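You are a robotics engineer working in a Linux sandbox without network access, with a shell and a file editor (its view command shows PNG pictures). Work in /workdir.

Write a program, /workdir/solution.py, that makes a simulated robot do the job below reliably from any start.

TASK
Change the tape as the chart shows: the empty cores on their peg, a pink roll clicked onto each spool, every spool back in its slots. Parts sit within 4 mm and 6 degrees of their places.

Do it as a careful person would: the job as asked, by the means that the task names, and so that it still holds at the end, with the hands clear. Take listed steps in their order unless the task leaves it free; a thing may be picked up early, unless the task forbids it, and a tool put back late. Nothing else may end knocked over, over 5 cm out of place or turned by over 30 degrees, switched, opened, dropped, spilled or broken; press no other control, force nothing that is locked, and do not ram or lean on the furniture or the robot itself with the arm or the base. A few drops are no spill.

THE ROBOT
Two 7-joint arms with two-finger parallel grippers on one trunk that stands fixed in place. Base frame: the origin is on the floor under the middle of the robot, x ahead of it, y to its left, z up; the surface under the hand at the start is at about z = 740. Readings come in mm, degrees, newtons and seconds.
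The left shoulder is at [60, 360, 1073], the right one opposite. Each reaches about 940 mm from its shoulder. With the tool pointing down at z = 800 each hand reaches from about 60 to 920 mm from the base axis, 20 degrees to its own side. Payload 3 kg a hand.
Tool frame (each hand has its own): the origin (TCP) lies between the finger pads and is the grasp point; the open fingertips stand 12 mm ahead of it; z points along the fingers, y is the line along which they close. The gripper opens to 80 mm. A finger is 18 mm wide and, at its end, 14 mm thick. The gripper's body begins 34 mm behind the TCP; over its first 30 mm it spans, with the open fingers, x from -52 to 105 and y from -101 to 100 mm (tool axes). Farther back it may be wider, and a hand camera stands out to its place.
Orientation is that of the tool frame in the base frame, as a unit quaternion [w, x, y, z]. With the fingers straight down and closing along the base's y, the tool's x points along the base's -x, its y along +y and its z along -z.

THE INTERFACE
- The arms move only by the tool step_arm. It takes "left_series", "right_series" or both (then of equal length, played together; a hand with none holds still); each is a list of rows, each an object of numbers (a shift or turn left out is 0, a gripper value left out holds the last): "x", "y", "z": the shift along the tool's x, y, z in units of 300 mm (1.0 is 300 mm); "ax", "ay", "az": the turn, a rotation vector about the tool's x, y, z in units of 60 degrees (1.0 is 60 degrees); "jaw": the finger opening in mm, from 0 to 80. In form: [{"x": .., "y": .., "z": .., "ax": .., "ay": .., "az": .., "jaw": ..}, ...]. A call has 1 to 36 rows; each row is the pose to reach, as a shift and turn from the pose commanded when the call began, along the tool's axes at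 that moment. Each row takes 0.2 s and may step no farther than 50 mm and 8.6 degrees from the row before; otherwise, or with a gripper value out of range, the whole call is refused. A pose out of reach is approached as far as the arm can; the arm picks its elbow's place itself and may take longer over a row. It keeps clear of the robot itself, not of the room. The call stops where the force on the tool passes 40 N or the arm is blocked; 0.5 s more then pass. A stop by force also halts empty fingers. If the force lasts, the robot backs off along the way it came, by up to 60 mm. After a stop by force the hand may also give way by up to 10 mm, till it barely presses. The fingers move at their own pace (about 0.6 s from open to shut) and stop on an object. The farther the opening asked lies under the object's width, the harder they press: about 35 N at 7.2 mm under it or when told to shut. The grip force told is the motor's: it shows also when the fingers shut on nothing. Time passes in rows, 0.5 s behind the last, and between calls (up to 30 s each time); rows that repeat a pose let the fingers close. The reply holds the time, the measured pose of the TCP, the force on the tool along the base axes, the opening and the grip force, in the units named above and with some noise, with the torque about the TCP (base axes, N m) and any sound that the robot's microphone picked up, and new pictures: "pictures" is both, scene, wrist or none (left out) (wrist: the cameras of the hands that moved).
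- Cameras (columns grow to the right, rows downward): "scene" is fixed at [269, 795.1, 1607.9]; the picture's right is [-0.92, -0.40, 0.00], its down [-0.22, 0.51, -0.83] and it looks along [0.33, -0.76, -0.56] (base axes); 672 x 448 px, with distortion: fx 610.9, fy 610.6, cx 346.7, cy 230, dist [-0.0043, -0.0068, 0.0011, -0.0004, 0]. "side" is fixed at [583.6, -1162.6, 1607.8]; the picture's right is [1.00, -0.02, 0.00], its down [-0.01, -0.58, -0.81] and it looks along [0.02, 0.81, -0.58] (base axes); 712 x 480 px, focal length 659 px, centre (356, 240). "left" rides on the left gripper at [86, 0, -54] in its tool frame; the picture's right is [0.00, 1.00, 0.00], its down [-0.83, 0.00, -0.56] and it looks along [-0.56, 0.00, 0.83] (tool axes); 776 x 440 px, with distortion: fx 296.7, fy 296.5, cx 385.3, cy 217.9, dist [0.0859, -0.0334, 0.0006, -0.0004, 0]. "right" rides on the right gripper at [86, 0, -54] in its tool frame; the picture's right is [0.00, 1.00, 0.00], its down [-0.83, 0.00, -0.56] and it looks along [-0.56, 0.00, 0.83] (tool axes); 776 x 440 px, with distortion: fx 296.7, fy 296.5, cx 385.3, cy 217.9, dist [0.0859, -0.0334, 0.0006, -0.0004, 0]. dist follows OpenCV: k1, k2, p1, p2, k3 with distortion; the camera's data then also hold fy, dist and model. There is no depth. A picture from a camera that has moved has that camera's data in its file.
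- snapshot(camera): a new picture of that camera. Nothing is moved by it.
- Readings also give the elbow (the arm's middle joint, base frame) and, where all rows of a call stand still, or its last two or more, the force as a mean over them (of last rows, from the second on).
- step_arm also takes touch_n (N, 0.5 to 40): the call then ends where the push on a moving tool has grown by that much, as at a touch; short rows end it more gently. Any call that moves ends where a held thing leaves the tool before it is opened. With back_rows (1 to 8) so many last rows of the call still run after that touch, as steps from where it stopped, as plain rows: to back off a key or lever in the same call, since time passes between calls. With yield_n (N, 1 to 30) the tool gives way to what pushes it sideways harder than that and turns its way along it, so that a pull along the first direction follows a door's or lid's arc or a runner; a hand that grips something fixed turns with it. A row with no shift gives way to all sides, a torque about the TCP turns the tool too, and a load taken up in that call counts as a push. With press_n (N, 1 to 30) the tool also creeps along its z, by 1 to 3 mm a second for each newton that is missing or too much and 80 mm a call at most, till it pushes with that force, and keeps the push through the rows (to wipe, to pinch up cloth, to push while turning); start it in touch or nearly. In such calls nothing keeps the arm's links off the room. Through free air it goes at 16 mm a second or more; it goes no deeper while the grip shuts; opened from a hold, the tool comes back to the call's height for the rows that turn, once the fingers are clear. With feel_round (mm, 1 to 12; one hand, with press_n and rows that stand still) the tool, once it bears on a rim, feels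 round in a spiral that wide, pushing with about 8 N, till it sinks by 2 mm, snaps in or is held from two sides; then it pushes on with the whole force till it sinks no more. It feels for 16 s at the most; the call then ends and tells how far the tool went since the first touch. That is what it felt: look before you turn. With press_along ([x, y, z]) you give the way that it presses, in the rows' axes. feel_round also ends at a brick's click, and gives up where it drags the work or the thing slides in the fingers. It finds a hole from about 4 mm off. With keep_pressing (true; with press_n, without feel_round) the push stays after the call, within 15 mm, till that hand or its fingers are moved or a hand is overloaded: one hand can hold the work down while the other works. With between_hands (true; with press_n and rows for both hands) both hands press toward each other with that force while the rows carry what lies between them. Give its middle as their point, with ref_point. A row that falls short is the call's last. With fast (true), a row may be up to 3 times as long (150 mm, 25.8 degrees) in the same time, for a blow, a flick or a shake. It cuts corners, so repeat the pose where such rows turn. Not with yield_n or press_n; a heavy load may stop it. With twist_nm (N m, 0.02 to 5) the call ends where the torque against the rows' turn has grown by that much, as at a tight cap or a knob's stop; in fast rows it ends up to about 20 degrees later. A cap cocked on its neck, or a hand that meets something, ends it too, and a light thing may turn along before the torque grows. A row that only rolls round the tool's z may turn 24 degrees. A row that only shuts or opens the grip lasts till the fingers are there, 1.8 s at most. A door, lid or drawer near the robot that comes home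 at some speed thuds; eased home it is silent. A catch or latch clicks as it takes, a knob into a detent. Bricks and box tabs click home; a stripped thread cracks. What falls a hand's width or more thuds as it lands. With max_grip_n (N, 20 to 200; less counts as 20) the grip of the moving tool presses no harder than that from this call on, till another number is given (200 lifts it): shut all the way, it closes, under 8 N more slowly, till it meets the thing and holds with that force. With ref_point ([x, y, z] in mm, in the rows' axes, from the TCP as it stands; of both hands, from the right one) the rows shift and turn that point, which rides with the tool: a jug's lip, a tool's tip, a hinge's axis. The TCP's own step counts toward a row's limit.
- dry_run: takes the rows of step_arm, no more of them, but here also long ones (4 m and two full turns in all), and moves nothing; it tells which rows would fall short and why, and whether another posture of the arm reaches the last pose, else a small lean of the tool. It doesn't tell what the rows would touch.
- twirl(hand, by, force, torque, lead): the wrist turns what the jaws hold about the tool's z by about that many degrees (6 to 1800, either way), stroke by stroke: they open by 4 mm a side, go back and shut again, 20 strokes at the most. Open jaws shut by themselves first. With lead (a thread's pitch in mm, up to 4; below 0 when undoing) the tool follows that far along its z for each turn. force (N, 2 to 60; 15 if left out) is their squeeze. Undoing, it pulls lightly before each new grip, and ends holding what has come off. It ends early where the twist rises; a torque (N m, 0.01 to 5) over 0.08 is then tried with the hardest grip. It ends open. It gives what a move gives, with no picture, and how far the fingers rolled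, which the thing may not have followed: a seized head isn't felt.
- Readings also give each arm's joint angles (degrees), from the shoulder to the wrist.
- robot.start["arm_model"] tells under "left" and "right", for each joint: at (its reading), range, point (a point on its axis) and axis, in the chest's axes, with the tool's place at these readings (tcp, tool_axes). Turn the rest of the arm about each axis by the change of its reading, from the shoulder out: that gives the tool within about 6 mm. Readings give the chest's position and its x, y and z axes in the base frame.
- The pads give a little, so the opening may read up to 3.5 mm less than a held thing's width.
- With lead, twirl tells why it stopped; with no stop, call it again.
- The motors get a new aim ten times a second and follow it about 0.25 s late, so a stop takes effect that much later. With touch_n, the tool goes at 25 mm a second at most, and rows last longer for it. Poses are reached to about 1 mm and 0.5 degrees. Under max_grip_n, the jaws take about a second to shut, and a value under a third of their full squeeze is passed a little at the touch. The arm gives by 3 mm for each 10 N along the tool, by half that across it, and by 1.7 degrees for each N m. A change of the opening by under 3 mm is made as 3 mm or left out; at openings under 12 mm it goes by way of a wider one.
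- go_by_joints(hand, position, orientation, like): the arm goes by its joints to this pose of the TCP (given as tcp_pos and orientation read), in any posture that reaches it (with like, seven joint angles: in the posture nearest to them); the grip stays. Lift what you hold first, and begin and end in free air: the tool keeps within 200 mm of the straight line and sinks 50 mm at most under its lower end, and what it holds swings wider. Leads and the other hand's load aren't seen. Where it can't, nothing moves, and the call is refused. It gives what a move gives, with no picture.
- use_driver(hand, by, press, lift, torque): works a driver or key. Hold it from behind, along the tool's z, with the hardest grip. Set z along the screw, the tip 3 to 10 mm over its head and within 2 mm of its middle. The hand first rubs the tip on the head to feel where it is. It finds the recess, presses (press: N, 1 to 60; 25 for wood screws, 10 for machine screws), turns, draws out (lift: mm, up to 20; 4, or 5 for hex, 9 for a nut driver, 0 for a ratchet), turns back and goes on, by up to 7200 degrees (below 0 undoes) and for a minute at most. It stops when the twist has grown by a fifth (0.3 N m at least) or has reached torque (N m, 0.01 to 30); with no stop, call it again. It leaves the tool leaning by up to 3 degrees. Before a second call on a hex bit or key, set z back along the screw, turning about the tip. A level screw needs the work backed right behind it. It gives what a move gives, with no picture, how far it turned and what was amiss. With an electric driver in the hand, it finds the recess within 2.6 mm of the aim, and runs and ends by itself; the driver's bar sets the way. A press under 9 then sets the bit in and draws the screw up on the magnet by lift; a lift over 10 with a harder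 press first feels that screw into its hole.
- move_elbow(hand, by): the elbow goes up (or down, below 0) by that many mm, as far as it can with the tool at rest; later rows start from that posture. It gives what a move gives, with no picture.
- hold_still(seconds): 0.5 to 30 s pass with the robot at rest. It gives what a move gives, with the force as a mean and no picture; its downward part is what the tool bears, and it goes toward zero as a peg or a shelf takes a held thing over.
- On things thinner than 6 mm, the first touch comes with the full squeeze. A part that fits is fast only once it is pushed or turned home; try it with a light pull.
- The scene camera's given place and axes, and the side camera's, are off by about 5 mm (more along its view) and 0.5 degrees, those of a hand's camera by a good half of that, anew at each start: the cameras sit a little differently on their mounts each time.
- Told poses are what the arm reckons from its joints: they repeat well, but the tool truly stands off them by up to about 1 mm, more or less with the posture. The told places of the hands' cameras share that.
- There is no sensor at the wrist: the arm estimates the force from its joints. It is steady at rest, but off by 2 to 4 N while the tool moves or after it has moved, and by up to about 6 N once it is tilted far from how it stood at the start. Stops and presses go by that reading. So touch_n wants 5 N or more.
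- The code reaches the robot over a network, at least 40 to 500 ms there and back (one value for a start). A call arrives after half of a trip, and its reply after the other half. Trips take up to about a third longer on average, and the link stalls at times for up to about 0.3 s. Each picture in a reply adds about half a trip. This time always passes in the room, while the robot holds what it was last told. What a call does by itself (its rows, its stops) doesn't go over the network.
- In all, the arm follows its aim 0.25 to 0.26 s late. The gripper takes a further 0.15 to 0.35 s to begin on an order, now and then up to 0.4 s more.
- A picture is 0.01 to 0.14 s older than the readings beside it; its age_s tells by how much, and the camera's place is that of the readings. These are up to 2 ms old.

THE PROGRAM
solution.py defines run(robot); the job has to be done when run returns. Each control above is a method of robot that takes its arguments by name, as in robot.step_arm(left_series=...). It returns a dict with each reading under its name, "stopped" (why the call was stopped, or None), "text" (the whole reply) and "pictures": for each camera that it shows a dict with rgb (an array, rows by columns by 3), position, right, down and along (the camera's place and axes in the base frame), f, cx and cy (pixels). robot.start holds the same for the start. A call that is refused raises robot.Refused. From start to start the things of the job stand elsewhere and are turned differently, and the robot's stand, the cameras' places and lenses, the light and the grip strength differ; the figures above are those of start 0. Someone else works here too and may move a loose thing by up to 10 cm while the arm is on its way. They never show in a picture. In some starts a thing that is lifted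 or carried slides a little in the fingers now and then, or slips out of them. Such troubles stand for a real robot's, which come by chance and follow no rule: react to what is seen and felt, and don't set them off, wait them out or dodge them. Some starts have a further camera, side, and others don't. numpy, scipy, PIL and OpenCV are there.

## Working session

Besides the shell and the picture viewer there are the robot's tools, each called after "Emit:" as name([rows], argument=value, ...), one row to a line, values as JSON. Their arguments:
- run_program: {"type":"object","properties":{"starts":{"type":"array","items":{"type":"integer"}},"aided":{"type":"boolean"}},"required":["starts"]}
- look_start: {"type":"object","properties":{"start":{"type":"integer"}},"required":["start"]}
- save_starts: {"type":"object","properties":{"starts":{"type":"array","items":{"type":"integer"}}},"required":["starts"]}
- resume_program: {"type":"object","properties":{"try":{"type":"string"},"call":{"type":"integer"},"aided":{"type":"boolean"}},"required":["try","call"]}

Start 0 reads:
t: 0.0
left_tcp_pos: [503.7, 107.3, 1029.5]
left_orientation: [0.0, 0.0, 1.0, 0.0]
left_wrist_force: [0.0, 0.0, 0.0]
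left_moment: [0.0, 0.0, 0.0]
left_gripper_width: 80.0
left_gripper_force: 0.1
left_joint angles: [25.1, -3.6, 4.5, 129.3, 0.3, 54.3, 29.4]
left_elbow: [114.0, 328.0, 1394.1]
right_tcp_pos: [551.0, -342.6, 1105.7]
right_orientation: [0.0, 0.0, 1.0, 0.0]
right_wrist_force: [0.0, 0.0, 0.0]
right_moment: [0.0, 0.0, 0.0]
right_gripper_width: 80.0
right_gripper_force: 0.1
right_joint angles: [2.2, -11.1, -0.2, 125.9, 0.0, 65.2, 2.0]
right_elbow: [80.1, -358.9, 1399.1]
chest position: [-0.0, 0.1, 1072.9]
chest axes: [[1.0, 0.0, 0.0], [0.0, 1.0, 0.0], [0.0, 0.0, 1.0]]
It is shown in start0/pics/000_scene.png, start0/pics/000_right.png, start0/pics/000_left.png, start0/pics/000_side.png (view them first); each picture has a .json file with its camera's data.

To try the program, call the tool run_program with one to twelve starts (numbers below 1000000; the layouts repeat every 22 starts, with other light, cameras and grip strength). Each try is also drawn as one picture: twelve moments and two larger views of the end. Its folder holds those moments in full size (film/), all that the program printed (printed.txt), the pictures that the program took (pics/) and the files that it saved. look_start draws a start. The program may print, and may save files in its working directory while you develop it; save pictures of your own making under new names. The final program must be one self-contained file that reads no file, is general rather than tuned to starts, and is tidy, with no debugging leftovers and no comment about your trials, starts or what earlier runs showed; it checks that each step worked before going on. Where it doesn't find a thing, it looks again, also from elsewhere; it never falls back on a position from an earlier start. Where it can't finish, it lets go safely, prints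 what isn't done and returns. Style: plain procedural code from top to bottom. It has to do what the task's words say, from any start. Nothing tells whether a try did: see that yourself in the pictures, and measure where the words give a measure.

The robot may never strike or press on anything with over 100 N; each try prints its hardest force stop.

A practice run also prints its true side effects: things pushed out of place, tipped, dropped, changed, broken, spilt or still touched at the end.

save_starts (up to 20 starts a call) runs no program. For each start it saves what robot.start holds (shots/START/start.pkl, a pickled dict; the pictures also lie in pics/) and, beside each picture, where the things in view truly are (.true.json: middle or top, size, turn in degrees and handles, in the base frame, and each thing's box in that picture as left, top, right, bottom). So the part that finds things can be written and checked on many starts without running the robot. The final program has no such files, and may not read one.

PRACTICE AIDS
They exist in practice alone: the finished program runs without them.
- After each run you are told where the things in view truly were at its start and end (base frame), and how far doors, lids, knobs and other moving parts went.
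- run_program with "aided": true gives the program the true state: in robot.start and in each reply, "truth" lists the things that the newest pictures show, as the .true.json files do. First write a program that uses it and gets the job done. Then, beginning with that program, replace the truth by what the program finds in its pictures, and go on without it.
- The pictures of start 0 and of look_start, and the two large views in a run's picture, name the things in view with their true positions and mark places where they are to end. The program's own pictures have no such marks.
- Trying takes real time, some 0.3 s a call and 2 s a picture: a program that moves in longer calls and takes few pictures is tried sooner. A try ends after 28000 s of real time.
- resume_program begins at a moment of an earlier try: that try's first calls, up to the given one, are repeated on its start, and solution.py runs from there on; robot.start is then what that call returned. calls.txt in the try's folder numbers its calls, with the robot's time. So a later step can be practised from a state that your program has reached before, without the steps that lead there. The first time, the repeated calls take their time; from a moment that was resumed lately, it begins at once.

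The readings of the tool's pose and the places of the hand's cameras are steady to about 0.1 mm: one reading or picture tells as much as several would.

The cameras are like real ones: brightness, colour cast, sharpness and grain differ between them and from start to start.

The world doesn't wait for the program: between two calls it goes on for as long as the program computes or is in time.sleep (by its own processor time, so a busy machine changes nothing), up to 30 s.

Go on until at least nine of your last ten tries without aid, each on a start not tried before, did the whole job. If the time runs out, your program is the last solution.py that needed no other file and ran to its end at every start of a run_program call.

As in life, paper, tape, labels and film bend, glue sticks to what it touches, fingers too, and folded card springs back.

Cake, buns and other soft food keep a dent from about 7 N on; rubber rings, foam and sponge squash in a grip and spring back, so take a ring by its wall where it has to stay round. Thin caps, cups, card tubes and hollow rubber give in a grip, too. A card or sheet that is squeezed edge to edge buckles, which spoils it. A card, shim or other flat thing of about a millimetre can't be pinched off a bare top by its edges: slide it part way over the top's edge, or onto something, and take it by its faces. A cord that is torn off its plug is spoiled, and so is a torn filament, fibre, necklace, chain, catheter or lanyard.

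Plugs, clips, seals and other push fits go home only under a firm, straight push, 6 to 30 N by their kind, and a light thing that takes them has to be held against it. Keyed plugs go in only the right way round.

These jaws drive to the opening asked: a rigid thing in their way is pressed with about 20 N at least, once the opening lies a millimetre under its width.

```bash
cd /workdir; ls -laR . | head -50; cat start0/pics/*.json; nproc; free -g; python3 -V
```

```text
.:
total 16
drwxr-xr-x  4 agent agent 4096 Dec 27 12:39 .
drwxr-xr-x 22 root  root  4096 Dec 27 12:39 ..
drwxr-xr-x  2 agent agent 4096 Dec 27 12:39 pics
drwxr-xr-x  3 agent agent 4096 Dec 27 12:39 start0

./pics:
total 8
drwxr-xr-x 2 agent agent 4096 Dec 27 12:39 .
drwxr-xr-x 4 agent agent 4096 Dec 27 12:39 ..

./start0:
total 12
drwxr-xr-x 3 agent agent 4096 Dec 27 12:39 .
drwxr-xr-x 4 agent agent 4096 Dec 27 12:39 ..
drwxr-xr-x 2 agent agent 4096 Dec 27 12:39 pics

./start0/pics:
total 1764
drwxr-xr-x 2 agent agent   4096 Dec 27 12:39 .
drwxr-xr-x 3 agent agent   4096 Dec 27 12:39 ..
-rw-r--r-- 1 agent agent    272 Jan  1  1970 000_left.json
-rw-r--r-- 1 agent agent 459902 Jan  1  1970 000_left.png
-rw-r--r-- 1 agent agent    273 Jan  1  1970 000_right.json
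-rw-r--r-- 1 agent agent 443505 Jan  1  1970 000_right.png
-rw-r--r-- 1 agent agent    277 Jan  1  1970 000_scene.json
-rw-r--r-- 1 agent agent 411972 Jan  1  1970 000_scene.png
-rw-r--r-- 1 agent agent    198 Jan  1  1970 000_side.json
-rw-r--r-- 1 agent agent 456711 Jan  1  1970 000_side.png
{"position": [417.9, 107.5, 1083.5], "right": [-0.0011, 1.0, 0.0002], "down": [0.8275, 0.0008, 0.5615], "along": [0.5615, 0.0008, -0.8275], "f": 296.7, "cx": 385.3, "cy": 217.9, "fy": 296.5, "dist": [0.0859, -0.0334, 0.0006, -0.0004, 0], "model": "radial", "age_s": 0.024}{"position": [465.8, -344.0, 1160.2], "right": [-0.0011, 1.0, 0.0009], "down": [0.8277, 0.0004, 0.5612], "along": [0.5612, 0.0014, -0.8277], "f": 296.7, "cx": 385.3, "cy": 217.9, "fy": 296.5, "dist": [0.0859, -0.0334, 0.0006, -0.0004, 0], "model": "radial", "age_s": 0.033}{"position": [269.0, 795.1, 1607.9], "right": [-0.9186, -0.3951, 0.0], "down": [-0.2193, 0.5099, -0.8318], "along": [0.3287, -0.7641, -0.5551], "f": 610.9, "cx": 346.7, "cy": 230.0, "fy": 610.6, "dist": [-0.0043, -0.0068, 0.0011, -0.0004, 0], "model": "radial", "age_s": 0.045}{"position": [583.6, -1162.6, 1607.8], "right": [0.9997, -0.0248, 0.0], "down": [-0.0144, -0.5795, -0.8148], "along": [0.0202, 0.8146, -0.5797], "f": 659.4, "cx": 356.0, "cy": 240.0, "age_s": 0.048}2
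               total        used        free      shared  buff/cache   available
Mem:               3           0           3           0           0           3
Swap:              0           0           0
Python 3.13.15
```

View /workdir/start0/pics/000_scene.png

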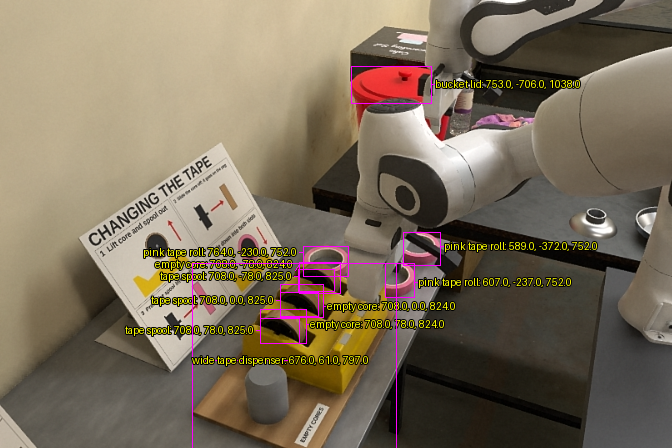

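View /workdir/start0/pics/000_right.png

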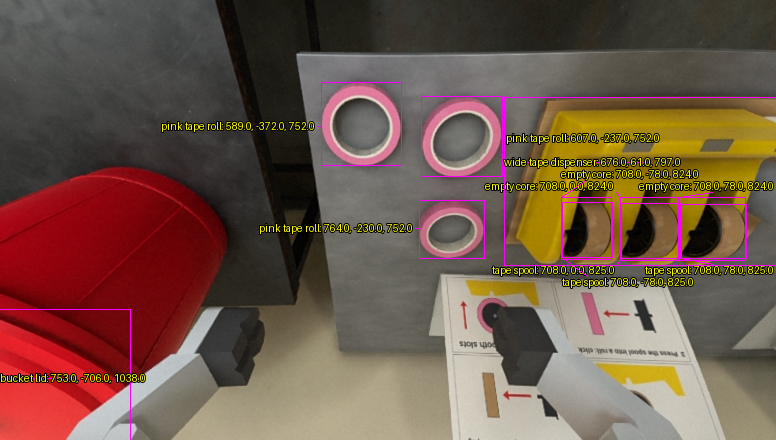

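View /workdir/start0/pics/000_left.png

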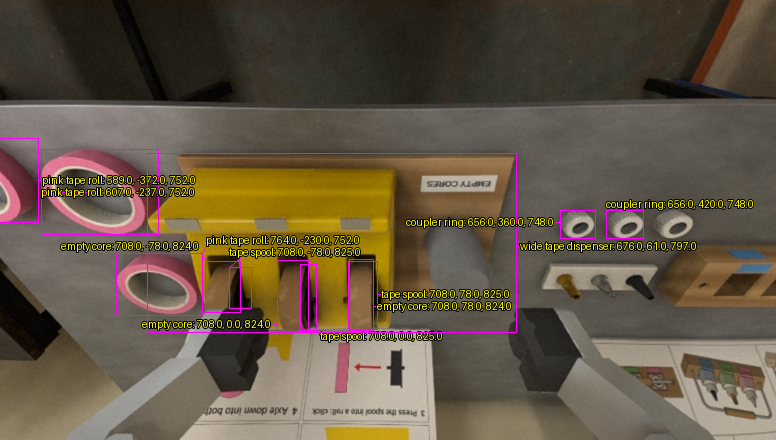

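View /workdir/start0/pics/000_side.png

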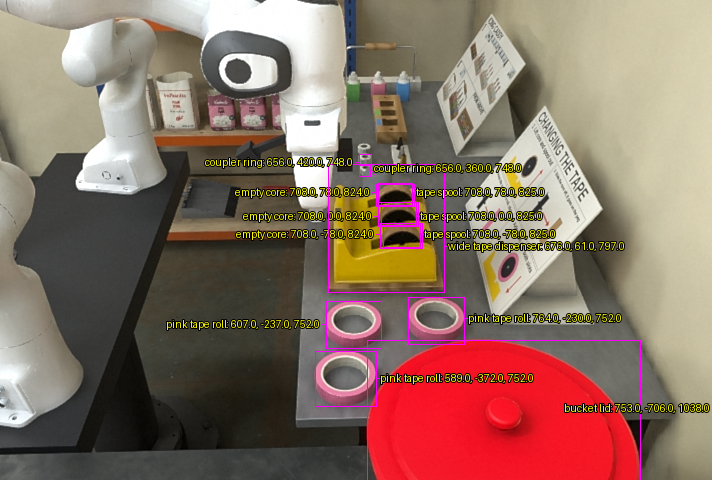

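Emit:
save_starts(starts=[0,1,2,3,4,5,6,7,8,9,10,11,12,13,14,15,16,17,18,19])

```text
shots/0: start.pkl, pics/000_scene.true.json, pics/000_right.true.json, pics/000_left.true.json, pics/000_side.true.json
shots/1: start.pkl, pics/000_scene.true.json, pics/000_right.true.json, pics/000_left.true.json, pics/000_side.true.json
shots/2: start.pkl, pics/000_scene.true.json, pics/000_right.true.json, pics/000_left.true.json, pics/000_side.true.json
shots/3: start.pkl, pics/000_scene.true.json, pics/000_right.true.json, pics/000_left.true.json, pics/000_side.true.json
shots/4: start.pkl, pics/000_scene.true.json, pics/000_right.true.json, pics/000_left.true.json, pics/000_side.true.json
shots/5: start.pkl, pics/000_scene.true.json, pics/000_right.true.json, pics/000_left.true.json, pics/000_side.true.json
shots/6: start.pkl, pics/000_scene.true.json, pics/000_right.true.json, pics/000_left.true.json, pics/000_side.true.json
shots/7: start.pkl, pics/000_scene.true.json, pics/000_right.true.json, pics/000_left.true.json, pics/000_side.true.json
shots/8: start.pkl, pics/000_scene.true.json, pics/000_right.true.json, pics/000_left.true.json, pics/000_side.true.json
shots/9: start.pkl, pics/000_scene.true.json, pics/000_right.true.json, pics/000_left.true.json, pics/000_side.true.json
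shots/10: start.pkl, pics/000_scene.true.json, pics/000_right.true.json, pics/000_left.true.json, pics/000_side.true.json
shots/11: start.pkl, pics/000_scene.true.json, pics/000_right.true.json, pics/000_left.true.json, pics/000_side.true.json
shots/12: start.pkl, pics/000_scene.true.json, pics/000_right.true.json, pics/000_left.true.json, pics/000_side.true.json
shots/13: start.pkl, pics/000_scene.true.json, pics/000_right.true.json, pics/000_left.true.json, pics/000_side.true.json
shots/14: start.pkl, pics/000_scene.true.json, pics/000_right.true.json, pics/000_left.true.json, pics/000_side.true.json
shots/15: start.pkl, pics/000_scene.true.json, pics/000_right.true.json, pics/000_left.true.json, pics/000_side.true.json
shots/16: start.pkl, pics/000_scene.true.json, pics/000_right.true.json, pics/000_left.true.json, pics/000_side.true.json
shots/17: start.pkl, pics/000_scene.true.json, pics/000_right.true.json, pics/000_left.true.json, pics/000_side.true.json
shots/18: start.pkl, pics/000_scene.true.json, pics/000_right.true.json, pics/000_left.true.json, pics/000_side.true.json
shots/19: start.pkl, pics/000_scene.true.json, pics/000_right.true.json, pics/000_left.true.json, pics/000_side.true.json
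```

Emit:
save_starts(starts=[20,21,22,23])

```text
shots/20: start.pkl, pics/000_scene.true.json, pics/000_right.true.json, pics/000_left.true.json, pics/000_side.true.json
shots/21: start.pkl, pics/000_scene.true.json, pics/000_right.true.json, pics/000_left.true.json, pics/000_side.true.json
shots/22: start.pkl, pics/000_scene.true.json, pics/000_right.true.json, pics/000_left.true.json, pics/000_side.true.json
shots/23: start.pkl, pics/000_scene.true.json, pics/000_right.true.json, pics/000_left.true.json, pics/000_side.true.json
```

```bash
cd /workdir; ls shots/0 shots/0/pics shots/1/pics; cat shots/0/pics/000_left.true.json; echo; python3 -c "
import pickle
d=pickle.load(open('shots/0/start.pkl','rb'))
for k,v in d.items():
    if k=='pictures':
        for c,p in v.items(): print(c,{a:(b if a!='rgb' else b.shape) for a,b in p.items()})
    else: print(k,':',v)
"; pip list 2>/dev/null
```

```text
shots/0:
pics
start.pkl

shots/0/pics:
000_left.json
000_left.png
000_left.true.json
000_right.json
000_right.png
000_right.true.json
000_scene.json
000_scene.png
000_scene.true.json
000_side.json
000_side.png
000_side.true.json

shots/1/pics:
000_left.json
000_left.png
000_left.true.json
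000_right.json
000_right.png
000_right.true.json
000_scene.json
000_scene.png
000_scene.true.json
000_side.json
000_side.png
000_side.true.json
{"time_s": 0.0, "things": [{"name": "tape spool", "centre": [708.0, 78.0, 825.0], "size": [80.0, 80.0, 43.0], "yaw": 155.0, "tilt": 90, "foot_top_z": [785.0, 865.0], "box": [348, 261, 377, 329]}, {"name": "empty core", "centre": [708.0, 78.0, 824.0], "size": [83.0, 83.0, 24.0], "yaw": 108.0, "tilt": 90, "foot_top_z": [783.0, 866.0], "box": [349, 259, 373, 330]}, {"name": "tape spool", "centre": [708.0, 0.0, 825.0], "size": [80.0, 80.0, 43.0], "yaw": 155.0, "tilt": 90, "foot_top_z": [785.0, 865.0], "box": [300, 264, 316, 330]}, {"name": "empty core", "centre": [708.0, 0.0, 824.0], "size": [83.0, 83.0, 24.0], "yaw": 108.0, "tilt": 90, "foot_top_z": [783.0, 866.0], "box": [277, 260, 308, 331]}, {"name": "tape spool", "centre": [708.0, -78.0, 825.0], "size": [80.0, 80.0, 43.0], "yaw": 156.0, "tilt": 90, "foot_top_z": [785.0, 865.0], "box": [229, 267, 251, 308]}, {"name": "empty core", "centre": [708.0, -78.0, 824.0], "size": [83.0, 83.0, 24.0], "yaw": 108.0, "tilt": 90, "foot_top_z": [783.0, 866.0], "box": [205, 261, 240, 312]}, {"name": "pink tape roll", "centre": [607.0, -237.0, 752.0], "size": [104.0, 104.0, 24.0], "yaw": -7.0, "tilt": 0, "foot_top_z": [740.0, 764.0], "box": [41, 149, 158, 234]}, {"name": "pink tape roll", "centre": [764.0, -230.0, 752.0], "size": [104.0, 104.0, 24.0], "yaw": 43.0, "tilt": 0, "foot_top_z": [740.0, 764.0], "box": [116, 253, 202, 315]}, {"name": "pink tape roll", "centre": [589.0, -372.0, 752.0], "size": [104.0, 104.0, 24.0], "yaw": 175.0, "tilt": 0, "foot_top_z": [740.0, 764.0], "box": [-19, 138, 38, 222]}, {"name": "wide tape dispenser", "centre": [676.0, 61.0, 797.0], "size": [387.0, 236.0, 113.0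], "yaw": -90.0, "tilt": 0, "foot_top_z": [740.0, 853.0], "box": [147, 153, 516, 332]}, {"name": "coupler ring", "centre": [656.0, 360.0, 748.0], "size": [34.0, 34.0, 17.0], "yaw": -90.0, "tilt": 0, "foot_top_z": [740.0, 757.0], "box": [560, 210, 595, 238]}, {"name": "bucket lid", "centre": [753.0, -706.0, 1038.0], "size": [286.0, 286.0, 43.0], "yaw": 0.0, "tilt": 0, "foot_top_z": [1016.0, 1059.0], "handles": [[753.0, -706.0, 1054.0]]}, {"name": "coupler ring", "centre": [656.0, 420.0, 748.0], "size": [34.0, 34.0, 17.0], "yaw": -90.0, "tilt": 0, "foot_top_z": [740.0, 757.0], "box": [606, 210, 643, 238]}]}
stopped : None
text : t: 0.0
left_tcp_pos: [503.7, 107.3, 1029.5]
left_orientation: [0.0, 0.0, 1.0, 0.0]
left_wrist_force: [0.0, 0.0, 0.0]
left_moment: [0.0, 0.0, 0.0]
left_gripper_width: 80.0
left_gripper_force: 0.1
left_joint angles: [25.1, -3.6, 4.5, 129.3, 0.3, 54.3, 29.4]
left_elbow: [114.0, 328.0, 1394.1]
right_tcp_pos: [551.0, -342.6, 1105.7]
right_orientation: [0.0, 0.0, 1.0, 0.0]
right_wrist_force: [0.0, 0.0, 0.0]
right_moment: [0.0, 0.0, 0.0]
right_gripper_width: 80.0
right_gripper_force: 0.1
right_joint angles: [2.2, -11.1, -0.2, 125.9, 0.0, 65.2, 2.0]
right_elbow: [80.1, -358.9, 1399.1]
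chest position: [-0.0, 0.1, 1072.9]
chest axes: [[1.0, 0.0, 0.0], [0.0, 1.0, 0.0], [0.0, 0.0, 1.0]]
t : 0.0
left_tcp_pos : [503.7, 107.3, 1029.5]
left_orientation : [0.0, 0.0, 1.0, 0.0]
left_wrist_force : [0.0, 0.0, 0.0]
left_moment : [0.0, 0.0, 0.0]
left_gripper_width : 80.0
left_gripper_force : 0.1
left_joint angles : [25.1, -3.6, 4.5, 129.3, 0.3, 54.3, 29.4]
left_elbow : [114.0, 328.0, 1394.1]
right_tcp_pos : [551.0, -342.6, 1105.7]
right_orientation : [0.0, 0.0, 1.0, 0.0]
right_wrist_force : [0.0, 0.0, 0.0]
right_moment : [0.0, 0.0, 0.0]
right_gripper_width : 80.0
right_gripper_force : 0.1
right_joint angles : [2.2, -11.1, -0.2, 125.9, 0.0, 65.2, 2.0]
right_elbow : [80.1, -358.9, 1399.1]
chest position : [-0.0, 0.1, 1072.9]
chest axes : [[1.0, 0.0, 0.0], [0.0, 1.0, 0.0], [0.0, 0.0, 1.0]]
scene {'position': array([ 269. ,  795.1, 1607.9]), 'right': array([-0.9186, -0.3951,  0.    ]), 'down': array([-0.2193,  0.5099, -0.8318]), 'along': array([ 0.3287, -0.7641, -0.5551]), 'f': 610.9, 'cx': 346.7, 'cy': 230.0, 'fy': 610.6, 'dist': array([-0.0043, -0.0068,  0.0011, -0.0004,  0.    ]), 'model': 'radial', 'age_s': 0.045, 'rgb': (448, 672, 3)}
right {'position': array([ 465.8, -344. , 1160.2]), 'right': array([-1.1e-03,  1.0e+00,  9.0e-04]), 'down': array([8.277e-01, 4.000e-04, 5.612e-01]), 'along': array([ 0.5612,  0.0014, -0.8277]), 'f': 296.7, 'cx': 385.3, 'cy': 217.9, 'fy': 296.5, 'dist': array([ 0.0859, -0.0334,  0.0006, -0.0004,  0.    ]), 'model': 'radial', 'age_s': 0.033, 'rgb': (440, 776, 3)}
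left {'position': array([ 417.9,  107.5, 1083.5]), 'right': array([-1.1e-03,  1.0e+00,  2.0e-04]), 'down': array([8.275e-01, 8.000e-04, 5.615e-01]), 'along': array([ 5.615e-01,  8.000e-04, -8.275e-01]), 'f': 296.7, 'cx': 385.3, 'cy': 217.9, 'fy': 296.5, 'dist': array([ 0.0859, -0.0334,  0.0006, -0.0004,  0.    ]), 'model': 'radial', 'age_s': 0.024, 'rgb': (440, 776, 3)}
side {'position': array([  583.6, -1162.6,  1607.8]), 'right': array([ 0.9997, -0.0248,  0.    ]), 'down': array([-0.0144, -0.5795, -0.8148]), 'along': array([ 0.0202,  0.8146, -0.5797]), 'f': 659.4, 'cx': 356.0, 'cy': 240.0, 'age_s': 0.048, 'rgb': (480, 712, 3)}
arm_model : {'left': {'at': [25.13, -3.61, 4.48, 129.3, 0.33, 54.27, 29.43], 'range': [[-164.0, 164.0], [-99.0, 99.0], [-164.0, 164.0], [6.0, 174.0], [-164.0, 164.0], [-33.0, 179.0], [-209.0, 119.0]], 'point': [[60.0, 360.0, 0.0], [60.0, 360.0, 0.0], [42.0, 368.5, 315.4], [113.6, 327.8, 320.6], [426.9, 150.6, 163.5], [426.9, 150.6, 163.5], [503.6, 107.4, 56.5]], 'axis': [[0.0, 0.0, -1.0], [0.4247, 0.9053, 0.0], [0.057, -0.0268, -0.998], [0.494, 0.8694, 0.0049], [-0.7075, 0.3987, 0.5835], [0.4911, 0.8711, 0.0002], [-0.0006, 0.0001, 1.0]], 'slides': [False, False, False, False, False, False, False], 'tcp': [503.7, 107.3, -43.5], 'tool_axes': [[-1.0, -0.0004, -0.0006], [-0.0004, 1.0, -0.0001], [0.0006, -0.0001, -1.0]]}, 'right': {'at': [2.17, -11.14, -0.15, 125.94, 0.0, 65.19, 1.99], 'range': [[-164.0, 164.0], [-99.0, 99.0], [-164.0, 164.0], [6.0, 174.0], [-164.0, 164.0], [-33.0, 179.0], [-209.0, 119.0]], 'point': [[60.0, -360.0, 0.0], [60.0, -360.0, 0.0], [-1.0, -362.3, 310.1], [79.9, -359.5, 326.0], [462.9, -345.9, 239.8], [462.9, -345.9, 239.8], [550.8, -342.8, 132.8]], 'axis': [[0.0, 0.0, 1.0], [-0.0379, 0.9993, 0.0], [-0.193, -0.0073, 0.9812],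 [-0.0352, 0.9994, 0.0005], [0.9072, 0.0322, -0.4195], [-0.0352, 0.9994, 0.0006], [0.0002, 0.0006, -1.0]], 'slides': [False, False, False, False, False, False, False], 'tcp': [550.9, -342.7, 32.8], 'tool_axes': [[-1.0, -0.0005, -0.0002], [-0.0005, 1.0, 0.0006], [0.0002, 0.0006, -1.0]]}}
```

```bash
cd /workdir; python3 -c "
import json,glob,pickle
for s in range(24):
    T={}
    for f in glob.glob(f'shots/{s}/pics/*.true.json'):
        d=json.load(open(f))
        for t in (d if isinstance(d,list) else d.get('things',d)):
            T[json.dumps({k:v for k,v in t.items() if 'box' not in k})]=1
    d=pickle.load(open(f'shots/{s}/start.pkl','rb'))
    print('==',s,list(d['pictures']),d['left_tcp_pos'],d['right_tcp_pos'],d['chest position'])
    if s<3:
      for k in sorted(T): print('  ',k)
"
```

```text
== 0 ['scene', 'right', 'left', 'side'] [503.7, 107.3, 1029.5] [551.0, -342.6, 1105.7] [-0.0, 0.1, 1072.9]
   {"name": "bucket lid", "centre": [753.0, -706.0, 1038.0], "size": [286.0, 286.0, 43.0], "yaw": 0.0, "tilt": 0, "foot_top_z": [1016.0, 1059.0], "handles": [[753.0, -706.0, 1054.0]]}
   {"name": "coupler ring", "centre": [656.0, 360.0, 748.0], "size": [34.0, 34.0, 17.0], "yaw": -90.0, "tilt": 0, "foot_top_z": [740.0, 757.0]}
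   {"name": "coupler ring", "centre": [656.0, 420.0, 748.0], "size": [34.0, 34.0, 17.0], "yaw": -90.0, "tilt": 0, "foot_top_z": [740.0, 757.0]}
   {"name": "empty core", "centre": [708.0, -78.0, 824.0], "size": [83.0, 83.0, 24.0], "yaw": 108.0, "tilt": 90, "foot_top_z": [783.0, 866.0]}
   {"name": "empty core", "centre": [708.0, 0.0, 824.0], "size": [83.0, 83.0, 24.0], "yaw": 108.0, "tilt": 90, "foot_top_z": [783.0, 866.0]}
   {"name": "empty core", "centre": [708.0, 78.0, 824.0], "size": [83.0, 83.0, 24.0], "yaw": 108.0, "tilt": 90, "foot_top_z": [783.0, 866.0]}
   {"name": "pink tape roll", "centre": [589.0, -372.0, 752.0], "size": [104.0, 104.0, 24.0], "yaw": 175.0, "tilt": 0, "foot_top_z": [740.0, 764.0]}
   {"name": "pink tape roll", "centre": [607.0, -237.0, 752.0], "size": [104.0, 104.0, 24.0], "yaw": -7.0, "tilt": 0, "foot_top_z": [740.0, 764.0]}
   {"name": "pink tape roll", "centre": [764.0, -230.0, 752.0], "size": [104.0, 104.0, 24.0], "yaw": 43.0, "tilt": 0, "foot_top_z": [740.0, 764.0]}
   {"name": "tape spool", "centre": [708.0, -78.0, 825.0], "size": [80.0, 80.0, 43.0], "yaw": 156.0, "tilt": 90, "foot_top_z": [785.0, 865.0]}
   {"name": "tape spool", "centre": [708.0, 0.0, 825.0], "size": [80.0, 80.0, 43.0], "yaw": 155.0, "tilt": 90, "foot_top_z": [785.0, 865.0]}
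   {"name": "tape spool", "centre": [708.0, 78.0, 825.0], "size": [80.0, 80.0, 43.0], "yaw": 155.0, "tilt": 90, "foot_top_z": [785.0, 865.0]}
   {"name": "wide tape dispenser", "centre": [676.0, 61.0, 797.0], "size": [387.0, 236.0, 113.0], "yaw": -90.0, "tilt": 0, "foot_top_z": [740.0, 853.0]}
== 1 ['scene', 'right', 'left', 'side'] [566.7, 187.5, 1095.2] [514.9, -342.1, 1092.4] [0.1, 0.1, 1073.0]
   {"name": "bucket lid", "centre": [753.0, -706.0, 1038.0], "size": [286.0, 286.0, 43.0], "yaw": 0.0, "tilt": 0, "foot_top_z": [1016.0, 1059.0], "handles": [[753.0, -706.0, 1054.0]]}
   {"name": "coupler ring", "centre": [656.0, 360.0, 748.0], "size": [34.0, 34.0, 17.0], "yaw": -90.0, "tilt": 0, "foot_top_z": [740.0, 757.0]}
   {"name": "coupler ring", "centre": [656.0, 420.0, 748.0], "size": [34.0, 34.0, 17.0], "yaw": -90.0, "tilt": 0, "foot_top_z": [740.0, 757.0]}
   {"name": "empty core", "centre": [708.0, -78.0, 824.0], "size": [83.0, 83.0, 24.0], "yaw": 108.0, "tilt": 90, "foot_top_z": [783.0, 866.0]}
   {"name": "empty core", "centre": [708.0, 0.0, 824.0], "size": [83.0, 83.0, 24.0], "yaw": 108.0, "tilt": 90, "foot_top_z": [783.0, 866.0]}
   {"name": "empty core", "centre": [708.0, 78.0, 824.0], "size": [83.0, 83.0, 24.0], "yaw": 108.0, "tilt": 90, "foot_top_z": [783.0, 866.0]}
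   {"name": "gold icing tip", "centre": [756.0, 375.0, 767.0], "size": [22.0, 22.0, 34.0], "yaw": -90.0, "tilt": 0, "foot_top_z": [750.0, 784.0]}
   {"name": "pink tape roll", "centre": [584.0, -236.0, 752.0], "size": [104.0, 104.0, 24.0], "yaw": -86.0, "tilt": 0, "foot_top_z": [740.0, 764.0]}
   {"name": "pink tape roll", "centre": [759.0, -351.0, 752.0], "size": [104.0, 104.0, 24.0], "yaw": 64.0, "tilt": 0, "foot_top_z": [740.0, 764.0]}
   {"name": "pink tape roll", "centre": [791.0, -207.0, 752.0], "size": [104.0, 104.0, 24.0], "yaw": -81.0, "tilt": 0, "foot_top_z": [740.0, 764.0]}
   {"name": "silver icing tip", "centre": [756.0, 425.0, 767.0], "size": [22.0, 22.0, 34.0], "yaw": -90.0, "tilt": 0, "foot_top_z": [750.0, 784.0]}
   {"name": "tape spool", "centre": [708.0, -78.0, 825.0], "size": [80.0, 80.0, 43.0], "yaw": 156.0, "tilt": 90, "foot_top_z": [785.0, 865.0]}
   {"name": "tape spool", "centre": [708.0, 0.0, 825.0], "size": [80.0, 80.0, 43.0], "yaw": 155.0, "tilt": 90, "foot_top_z": [785.0, 865.0]}
   {"name": "tape spool", "centre": [708.0, 78.0, 825.0], "size": [80.0, 80.0, 43.0], "yaw": 155.0, "tilt": 90, "foot_top_z": [785.0, 865.0]}
   {"name": "wide tape dispenser", "centre": [676.0, 61.0, 797.0], "size": [387.0, 236.0, 113.0], "yaw": -90.0, "tilt": 0, "foot_top_z": [740.0, 853.0]}
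== 2 ['scene', 'right', 'left', 'side'] [537.8, 161.7, 1025.7] [535.8, -259.8, 1066.5] [-0.1, 0.0, 1073.0]
   {"name": "coupler ring", "centre": [656.0, 360.0, 748.0], "size": [34.0, 34.0, 17.0], "yaw": -90.0, "tilt": 0, "foot_top_z": [740.0, 757.0]}
   {"name": "coupler ring", "centre": [656.0, 420.0, 748.0], "size": [34.0, 34.0, 17.0], "yaw": -90.0, "tilt": 0, "foot_top_z": [740.0, 757.0]}
   {"name": "coupler ring", "centre": [656.0, 480.0, 748.0], "size": [34.0, 34.0, 17.0], "yaw": -90.0, "tilt": 0, "foot_top_z": [740.0, 757.0]}
   {"name": "empty core", "centre": [708.0, -78.0, 824.0], "size": [83.0, 83.0, 24.0], "yaw": 108.0, "tilt": 90, "foot_top_z": [783.0, 866.0]}
   {"name": "empty core", "centre": [708.0, 0.0, 824.0], "size": [83.0, 83.0, 24.0], "yaw": 108.0, "tilt": 90, "foot_top_z": [783.0, 866.0]}
   {"name": "empty core", "centre": [708.0, 78.0, 824.0], "size": [83.0, 83.0, 24.0], "yaw": 108.0, "tilt": 90, "foot_top_z": [783.0, 866.0]}
   {"name": "gold icing tip", "centre": [756.0, 375.0, 767.0], "size": [22.0, 22.0, 34.0], "yaw": -90.0, "tilt": 0, "foot_top_z": [750.0, 784.0]}
   {"name": "nozzle stand", "centre": [756.0, 425.0, 751.0], "size": [150.0, 48.0, 22.0], "yaw": -90.0, "tilt": 0, "foot_top_z": [740.0, 762.0]}
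   {"name": "pink tape roll", "centre": [627.0, -219.0, 752.0], "size": [104.0, 104.0, 24.0], "yaw": -89.0, "tilt": 0, "foot_top_z": [740.0, 764.0]}
   {"name": "pink tape roll", "centre": [723.0, -377.0, 752.0], "size": [104.0, 104.0, 24.0], "yaw": 105.0, "tilt": 0, "foot_top_z": [740.0, 764.0]}
   {"name": "pink tape roll", "centre": [786.0, -215.0, 752.0], "size": [104.0, 104.0, 24.0], "yaw": 17.0, "tilt": 0, "foot_top_z": [740.0, 764.0]}
   {"name": "silver icing tip", "centre": [756.0, 425.0, 767.0], "size": [22.0, 22.0, 34.0], "yaw": -90.0, "tilt": 0, "foot_top_z": [750.0, 784.0]}
   {"name": "tape spool", "centre": [708.0, -78.0, 825.0], "size": [80.0, 80.0, 43.0], "yaw": 156.0, "tilt": 90, "foot_top_z": [785.0, 865.0]}
   {"name": "tape spool", "centre": [708.0, 0.0, 825.0], "size": [80.0, 80.0, 43.0], "yaw": 155.0, "tilt": 90, "foot_top_z": [785.0, 865.0]}
   {"name": "tape spool", "centre": [708.0, 78.0, 825.0], "size": [80.0, 80.0, 43.0], "yaw": 155.0, "tilt": 90, "foot_top_z": [785.0, 865.0]}
   {"name": "wide tape dispenser", "centre": [676.0, 61.0, 797.0], "size": [387.0, 236.0, 113.0], "yaw": -90.0, "tilt": 0, "foot_top_z": [740.0, 853.0]}
== 3 ['scene', 'right', 'left', 'side'] [509.0, 126.5, 1038.2] [500.7, -264.8, 1087.1] [-0.1, 0.2, 1073.0]
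== 4 ['scene', 'right', 'left', 'side'] [658.5, 174.4, 1112.2] [556.6, -405.8, 1035.6] [0.1, -0.1, 1073.0]
== 5 ['scene', 'right', 'left', 'side'] [537.3, 146.7, 1112.9] [448.5, -254.0, 1116.5] [0.1, -0.1, 1073.1]
== 6 ['scene', 'right', 'left', 'side'] [500.3, 150.1, 1097.7] [469.9, -340.0, 1078.6] [0.1, -0.1, 1073.0]
== 7 ['scene', 'right', 'left', 'side'] [559.1, 214.1, 1096.6] [525.7, -331.3, 1020.5] [0.1, 0.0, 1073.0]
== 8 ['scene', 'right', 'left', 'side'] [637.9, 145.8, 1066.4] [467.1, -251.9, 1015.5] [-0.0, 0.0, 1073.0]
== 9 ['scene', 'right', 'left', 'side'] [480.5, 70.6, 1011.3] [533.5, -391.4, 1098.3] [-0.1, 0.0, 1072.9]
== 10 ['scene', 'right', 'left', 'side'] [624.3, 188.8, 1057.6] [462.7, -267.6, 1020.8] [-0.1, -0.1, 1073.1]
== 11 ['scene', 'right', 'left', 'side'] [624.1, 232.9, 1072.7] [430.2, -291.8, 1058.1] [-0.1, -0.1, 1072.9]
== 12 ['scene', 'right', 'left', 'side'] [535.6, 202.1, 1056.8] [463.5, -278.5, 1024.0] [-0.1, 0.1, 1073.0]
== 13 ['scene', 'right', 'left', 'side'] [595.6, 157.2, 1093.0] [537.4, -312.1, 1018.9] [-0.0, 0.0, 1072.9]
== 14 ['scene', 'right', 'left', 'side'] [647.0, 150.6, 1088.5] [526.5, -330.4, 1022.8] [0.1, 0.0, 1073.0]
== 15 ['scene', 'right', 'left', 'side'] [607.5, 137.6, 1058.2] [525.9, -284.3, 1057.4] [-0.0, -0.0, 1073.1]
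== 16 ['scene', 'right', 'left', 'side'] [420.1, 575.7, 1116.1] [449.0, -303.9, 1075.6] [0.1, 0.1, 1073.0]
== 17 ['scene', 'right', 'left', 'side'] [504.4, 160.1, 1085.5] [520.0, -319.8, 1098.4] [0.1, 0.1, 1073.2]
== 18 ['scene', 'right', 'left', 'side'] [640.8, 176.2, 1014.6] [526.1, -268.4, 1094.8] [-0.0, 0.3, 1072.9]
== 19 ['scene', 'right', 'left', 'side'] [587.6, 135.4, 1011.2] [595.3, -353.2, 1071.6] [0.0, -0.0, 1073.1]
== 20 ['scene', 'right', 'left', 'side'] [645.8, 140.0, 1041.3] [475.3, -245.5, 1051.9] [-0.2, -0.2, 1073.0]
== 21 ['scene', 'right', 'left', 'side'] [563.2, 95.2, 1097.4] [453.6, -315.8, 1015.8] [0.1, 0.1, 1072.9]
== 22 ['scene', 'right', 'left', 'side'] [612.1, 181.9, 1073.4] [518.2, -302.6, 1106.2] [0.0, -0.0, 1072.9]
== 23 ['scene', 'right', 'left', 'side'] [557.0, 116.8, 1059.6] [586.0, -317.1, 1031.9] [-0.1, -0.3, 1073.1]
```

```bash
cd /workdir; python3 -c "
import json,glob,pickle
for s in range(24):
    T={}
    for f in glob.glob(f'shots/{s}/pics/*.true.json'):
        d=json.load(open(f))
        for t in d['things']:
            T[(t['name'],tuple(t['centre']))]=t
    print('==',s,[ (k[1],T[k]['yaw']) for k in T if 'disp' in k[0]], 'rolls',[k[1][:2] for k in T if 'roll' in k[0]], 'spools',[k[1] for k in T if 'spool' in k[0]], set(k[0] for k in T)-{'tape spool','empty core','pink tape roll','wide tape dispenser'})
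"
python3 -c "
from PIL import Image
import pickle
W=Image.new('RGB',(712*3,480*3))
for i,s in enumerate([1,2,3,4,5,8,11,16,20]):
    d=pickle.load(open(f'/workdir/shots/{s}/start.pkl','rb'))
    W.paste(Image.fromarray(d['pictures']['side']['rgb']),(712*(i%3),480*(i//3)))
W.save('/tmp/m.png')
"
```

```text
== 0 [((676.0, 61.0, 797.0), -90.0)] rolls [(607.0, -237.0), (764.0, -230.0), (589.0, -372.0)] spools [(708.0, 78.0, 825.0), (708.0, 0.0, 825.0), (708.0, -78.0, 825.0)] {'coupler ring', 'bucket lid'}
== 1 [((676.0, 61.0, 797.0), -90.0)] rolls [(584.0, -236.0), (791.0, -207.0), (759.0, -351.0)] spools [(708.0, 78.0, 825.0), (708.0, 0.0, 825.0), (708.0, -78.0, 825.0)] {'gold icing tip', 'silver icing tip', 'coupler ring', 'bucket lid'}
== 2 [((676.0, 61.0, 797.0), -90.0)] rolls [(627.0, -219.0), (786.0, -215.0), (723.0, -377.0)] spools [(708.0, 78.0, 825.0), (708.0, 0.0, 825.0), (708.0, -78.0, 825.0)] {'gold icing tip', 'nozzle stand', 'silver icing tip', 'coupler ring'}
== 3 [((676.0, 61.0, 797.0), -90.0)] rolls [(616.0, -208.0), (746.0, -216.0), (733.0, -356.0)] spools [(708.0, 78.0, 825.0), (708.0, 0.0, 825.0), (708.0, -78.0, 825.0)] {'gold icing tip', 'coupler ring'}
== 4 [((676.0, 61.0, 797.0), -90.0)] rolls [(541.0, -226.0), (725.0, -224.0), (817.0, -378.0)] spools [(708.0, 78.0, 825.0), (708.0, 0.0, 825.0), (708.0, -78.0, 825.0)] {'tape chart', 'coupler ring', 'red bucket', 'gold icing tip', 'bucket lid'}
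== 5 [((676.0, 61.0, 797.0), -90.0)] rolls [(625.0, -223.0), (887.0, -262.0), (634.0, -378.0)] spools [(708.0, 78.0, 825.0), (708.0, 0.0, 825.0), (708.0, -78.0, 825.0)] {'coupler ring'}
== 6 [((676.0, 61.0, 797.0), -90.0)] rolls [(599.0, -308.0), (787.0, -214.0), (775.0, -351.0)] spools [(708.0, 78.0, 825.0), (708.0, 0.0, 825.0), (708.0, -78.0, 825.0)] {'coupler ring'}
== 7 [((676.0, 61.0, 797.0), -90.0)] rolls [(582.0, -215.0), (828.0, -288.0), (650.0, -360.0)] spools [(708.0, 78.0, 825.0), (708.0, 0.0, 825.0), (708.0, -78.0, 825.0)] {'gold icing tip', 'silver icing tip', 'coupler ring', 'bucket lid'}
== 8 [((676.0, 61.0, 797.0), -90.0)] rolls [(612.0, -204.0), (739.0, -237.0), (587.0, -370.0)] spools [(708.0, 78.0, 825.0), (708.0, 0.0, 825.0), (708.0, -78.0, 825.0)] {'tape chart', 'coupler ring', 'nozzle stand', 'gold icing tip', 'silver icing tip'}
== 9 [((676.0, 11.0, 797.0), -90.0)] rolls [(614.0, -268.0), (758.0, -307.0), (614.0, -417.0)] spools [(708.0, 28.0, 825.0), (708.0, -50.0, 825.0), (708.0, -128.0, 825.0)] {'gold icing tip', 'coupler ring', 'bucket lid'}
== 10 [((676.0, 61.0, 797.0), -90.0)] rolls [(582.0, -212.0), (779.0, -256.0), (590.0, -370.0)] spools [(708.0, 78.0, 825.0), (708.0, 0.0, 825.0), (708.0, -78.0, 825.0)] {'gold icing tip', 'nozzle stand', 'silver icing tip', 'coupler ring'}
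== 11 [((676.0, 61.0, 797.0), -90.0)] rolls [(600.0, -210.0), (824.0, -223.0), (711.0, -357.0)] spools [(708.0, 78.0, 825.0), (708.0, 0.0, 825.0), (708.0, -78.0, 825.0)] {'gold icing tip', 'nozzle stand', 'silver icing tip', 'coupler ring'}
== 12 [((676.0, 61.0, 797.0), -90.0)] rolls [(619.0, -221.0), (757.0, -233.0), (605.0, -365.0)] spools [(708.0, 78.0, 825.0), (708.0, 0.0, 825.0), (708.0, -78.0, 825.0)] {'gold icing tip', 'nozzle stand', 'silver icing tip', 'coupler ring'}
== 13 [((676.0, 61.0, 797.0), -90.0)] rolls [(603.0, -211.0), (768.0, -286.0), (619.0, -350.0)] spools [(708.0, 78.0, 825.0), (708.0, 0.0, 825.0), (708.0, -78.0, 825.0)] {'gold icing tip', 'tape chart', 'coupler ring', 'bucket lid'}
== 14 [((676.0, 61.0, 797.0), -90.0)] rolls [(644.0, -218.0), (837.0, -292.0), (687.0, -381.0)] spools [(708.0, 78.0, 825.0), (708.0, 0.0, 825.0), (708.0, -78.0, 825.0)] {'tape chart', 'coupler ring', 'gold icing tip', 'silver icing tip', 'bucket lid'}
== 15 [((676.0, 61.0, 797.0), -90.0)] rolls [(606.0, -216.0), (800.0, -219.0), (780.0, -345.0)] spools [(708.0, 78.0, 825.0), (708.0, 0.0, 825.0), (708.0, -78.0, 825.0)] {'tape chart', 'coupler ring', 'nozzle stand', 'gold icing tip', 'silver icing tip'}
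== 16 [] rolls [(626.0, -275.0), (769.0, -280.0), (603.0, -414.0)] spools [(708.0, 28.0, 825.0), (708.0, -50.0, 825.0), (708.0, -128.0, 825.0)] set()
== 17 [((676.0, 61.0, 797.0), -90.0)] rolls [(591.0, -211.0), (733.0, -213.0), (659.0, -363.0)] spools [(708.0, 78.0, 825.0), (708.0, 0.0, 825.0), (708.0, -78.0, 825.0)] {'coupler ring'}
== 18 [((676.0, 61.0, 797.0), -90.0)] rolls [(580.0, -219.0), (831.0, -281.0), (611.0, -360.0)] spools [(708.0, 78.0, 825.0), (708.0, 0.0, 825.0), (708.0, -78.0, 825.0)] {'tape chart', 'coupler ring', 'nozzle stand', 'gold icing tip', 'silver icing tip'}
== 19 [((676.0, 61.0, 797.0), -90.0)] rolls [(593.0, -209.0), (836.0, -279.0), (649.0, -365.0)] spools [(708.0, 78.0, 825.0), (708.0, 0.0, 825.0), (708.0, -78.0, 825.0)] {'tape chart', 'coupler ring', 'gold icing tip', 'silver icing tip', 'bucket lid'}
== 20 [((676.0, 61.0, 797.0), -90.0)] rolls [(614.0, -233.0), (746.0, -216.0), (772.0, -379.0)] spools [(708.0, 78.0, 825.0), (708.0, 0.0, 825.0), (708.0, -78.0, 825.0)] {'tape chart', 'coupler ring', 'nozzle stand', 'gold icing tip', 'silver icing tip'}
== 21 [((676.0, 61.0, 797.0), -90.0)] rolls [(618.0, -228.0), (792.0, -216.0), (766.0, -369.0)] spools [(708.0, 78.0, 825.0), (708.0, 0.0, 825.0), (708.0, -78.0, 825.0)] {'coupler ring'}
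== 22 [((676.0, 61.0, 797.0), -90.0)] rolls [(607.0, -237.0), (764.0, -230.0), (589.0, -372.0)] spools [(708.0, 78.0, 825.0), (708.0, 0.0, 825.0), (708.0, -78.0, 825.0)] {'gold icing tip', 'nozzle stand', 'silver icing tip', 'coupler ring'}
== 23 [((676.0, 61.0, 797.0), -90.0)] rolls [(584.0, -236.0), (791.0, -207.0), (759.0, -351.0)] spools [(708.0, 78.0, 825.0), (708.0, 0.0, 825.0), (708.0, -78.0, 825.0)] {'gold icing tip', 'coupler ring'}
```

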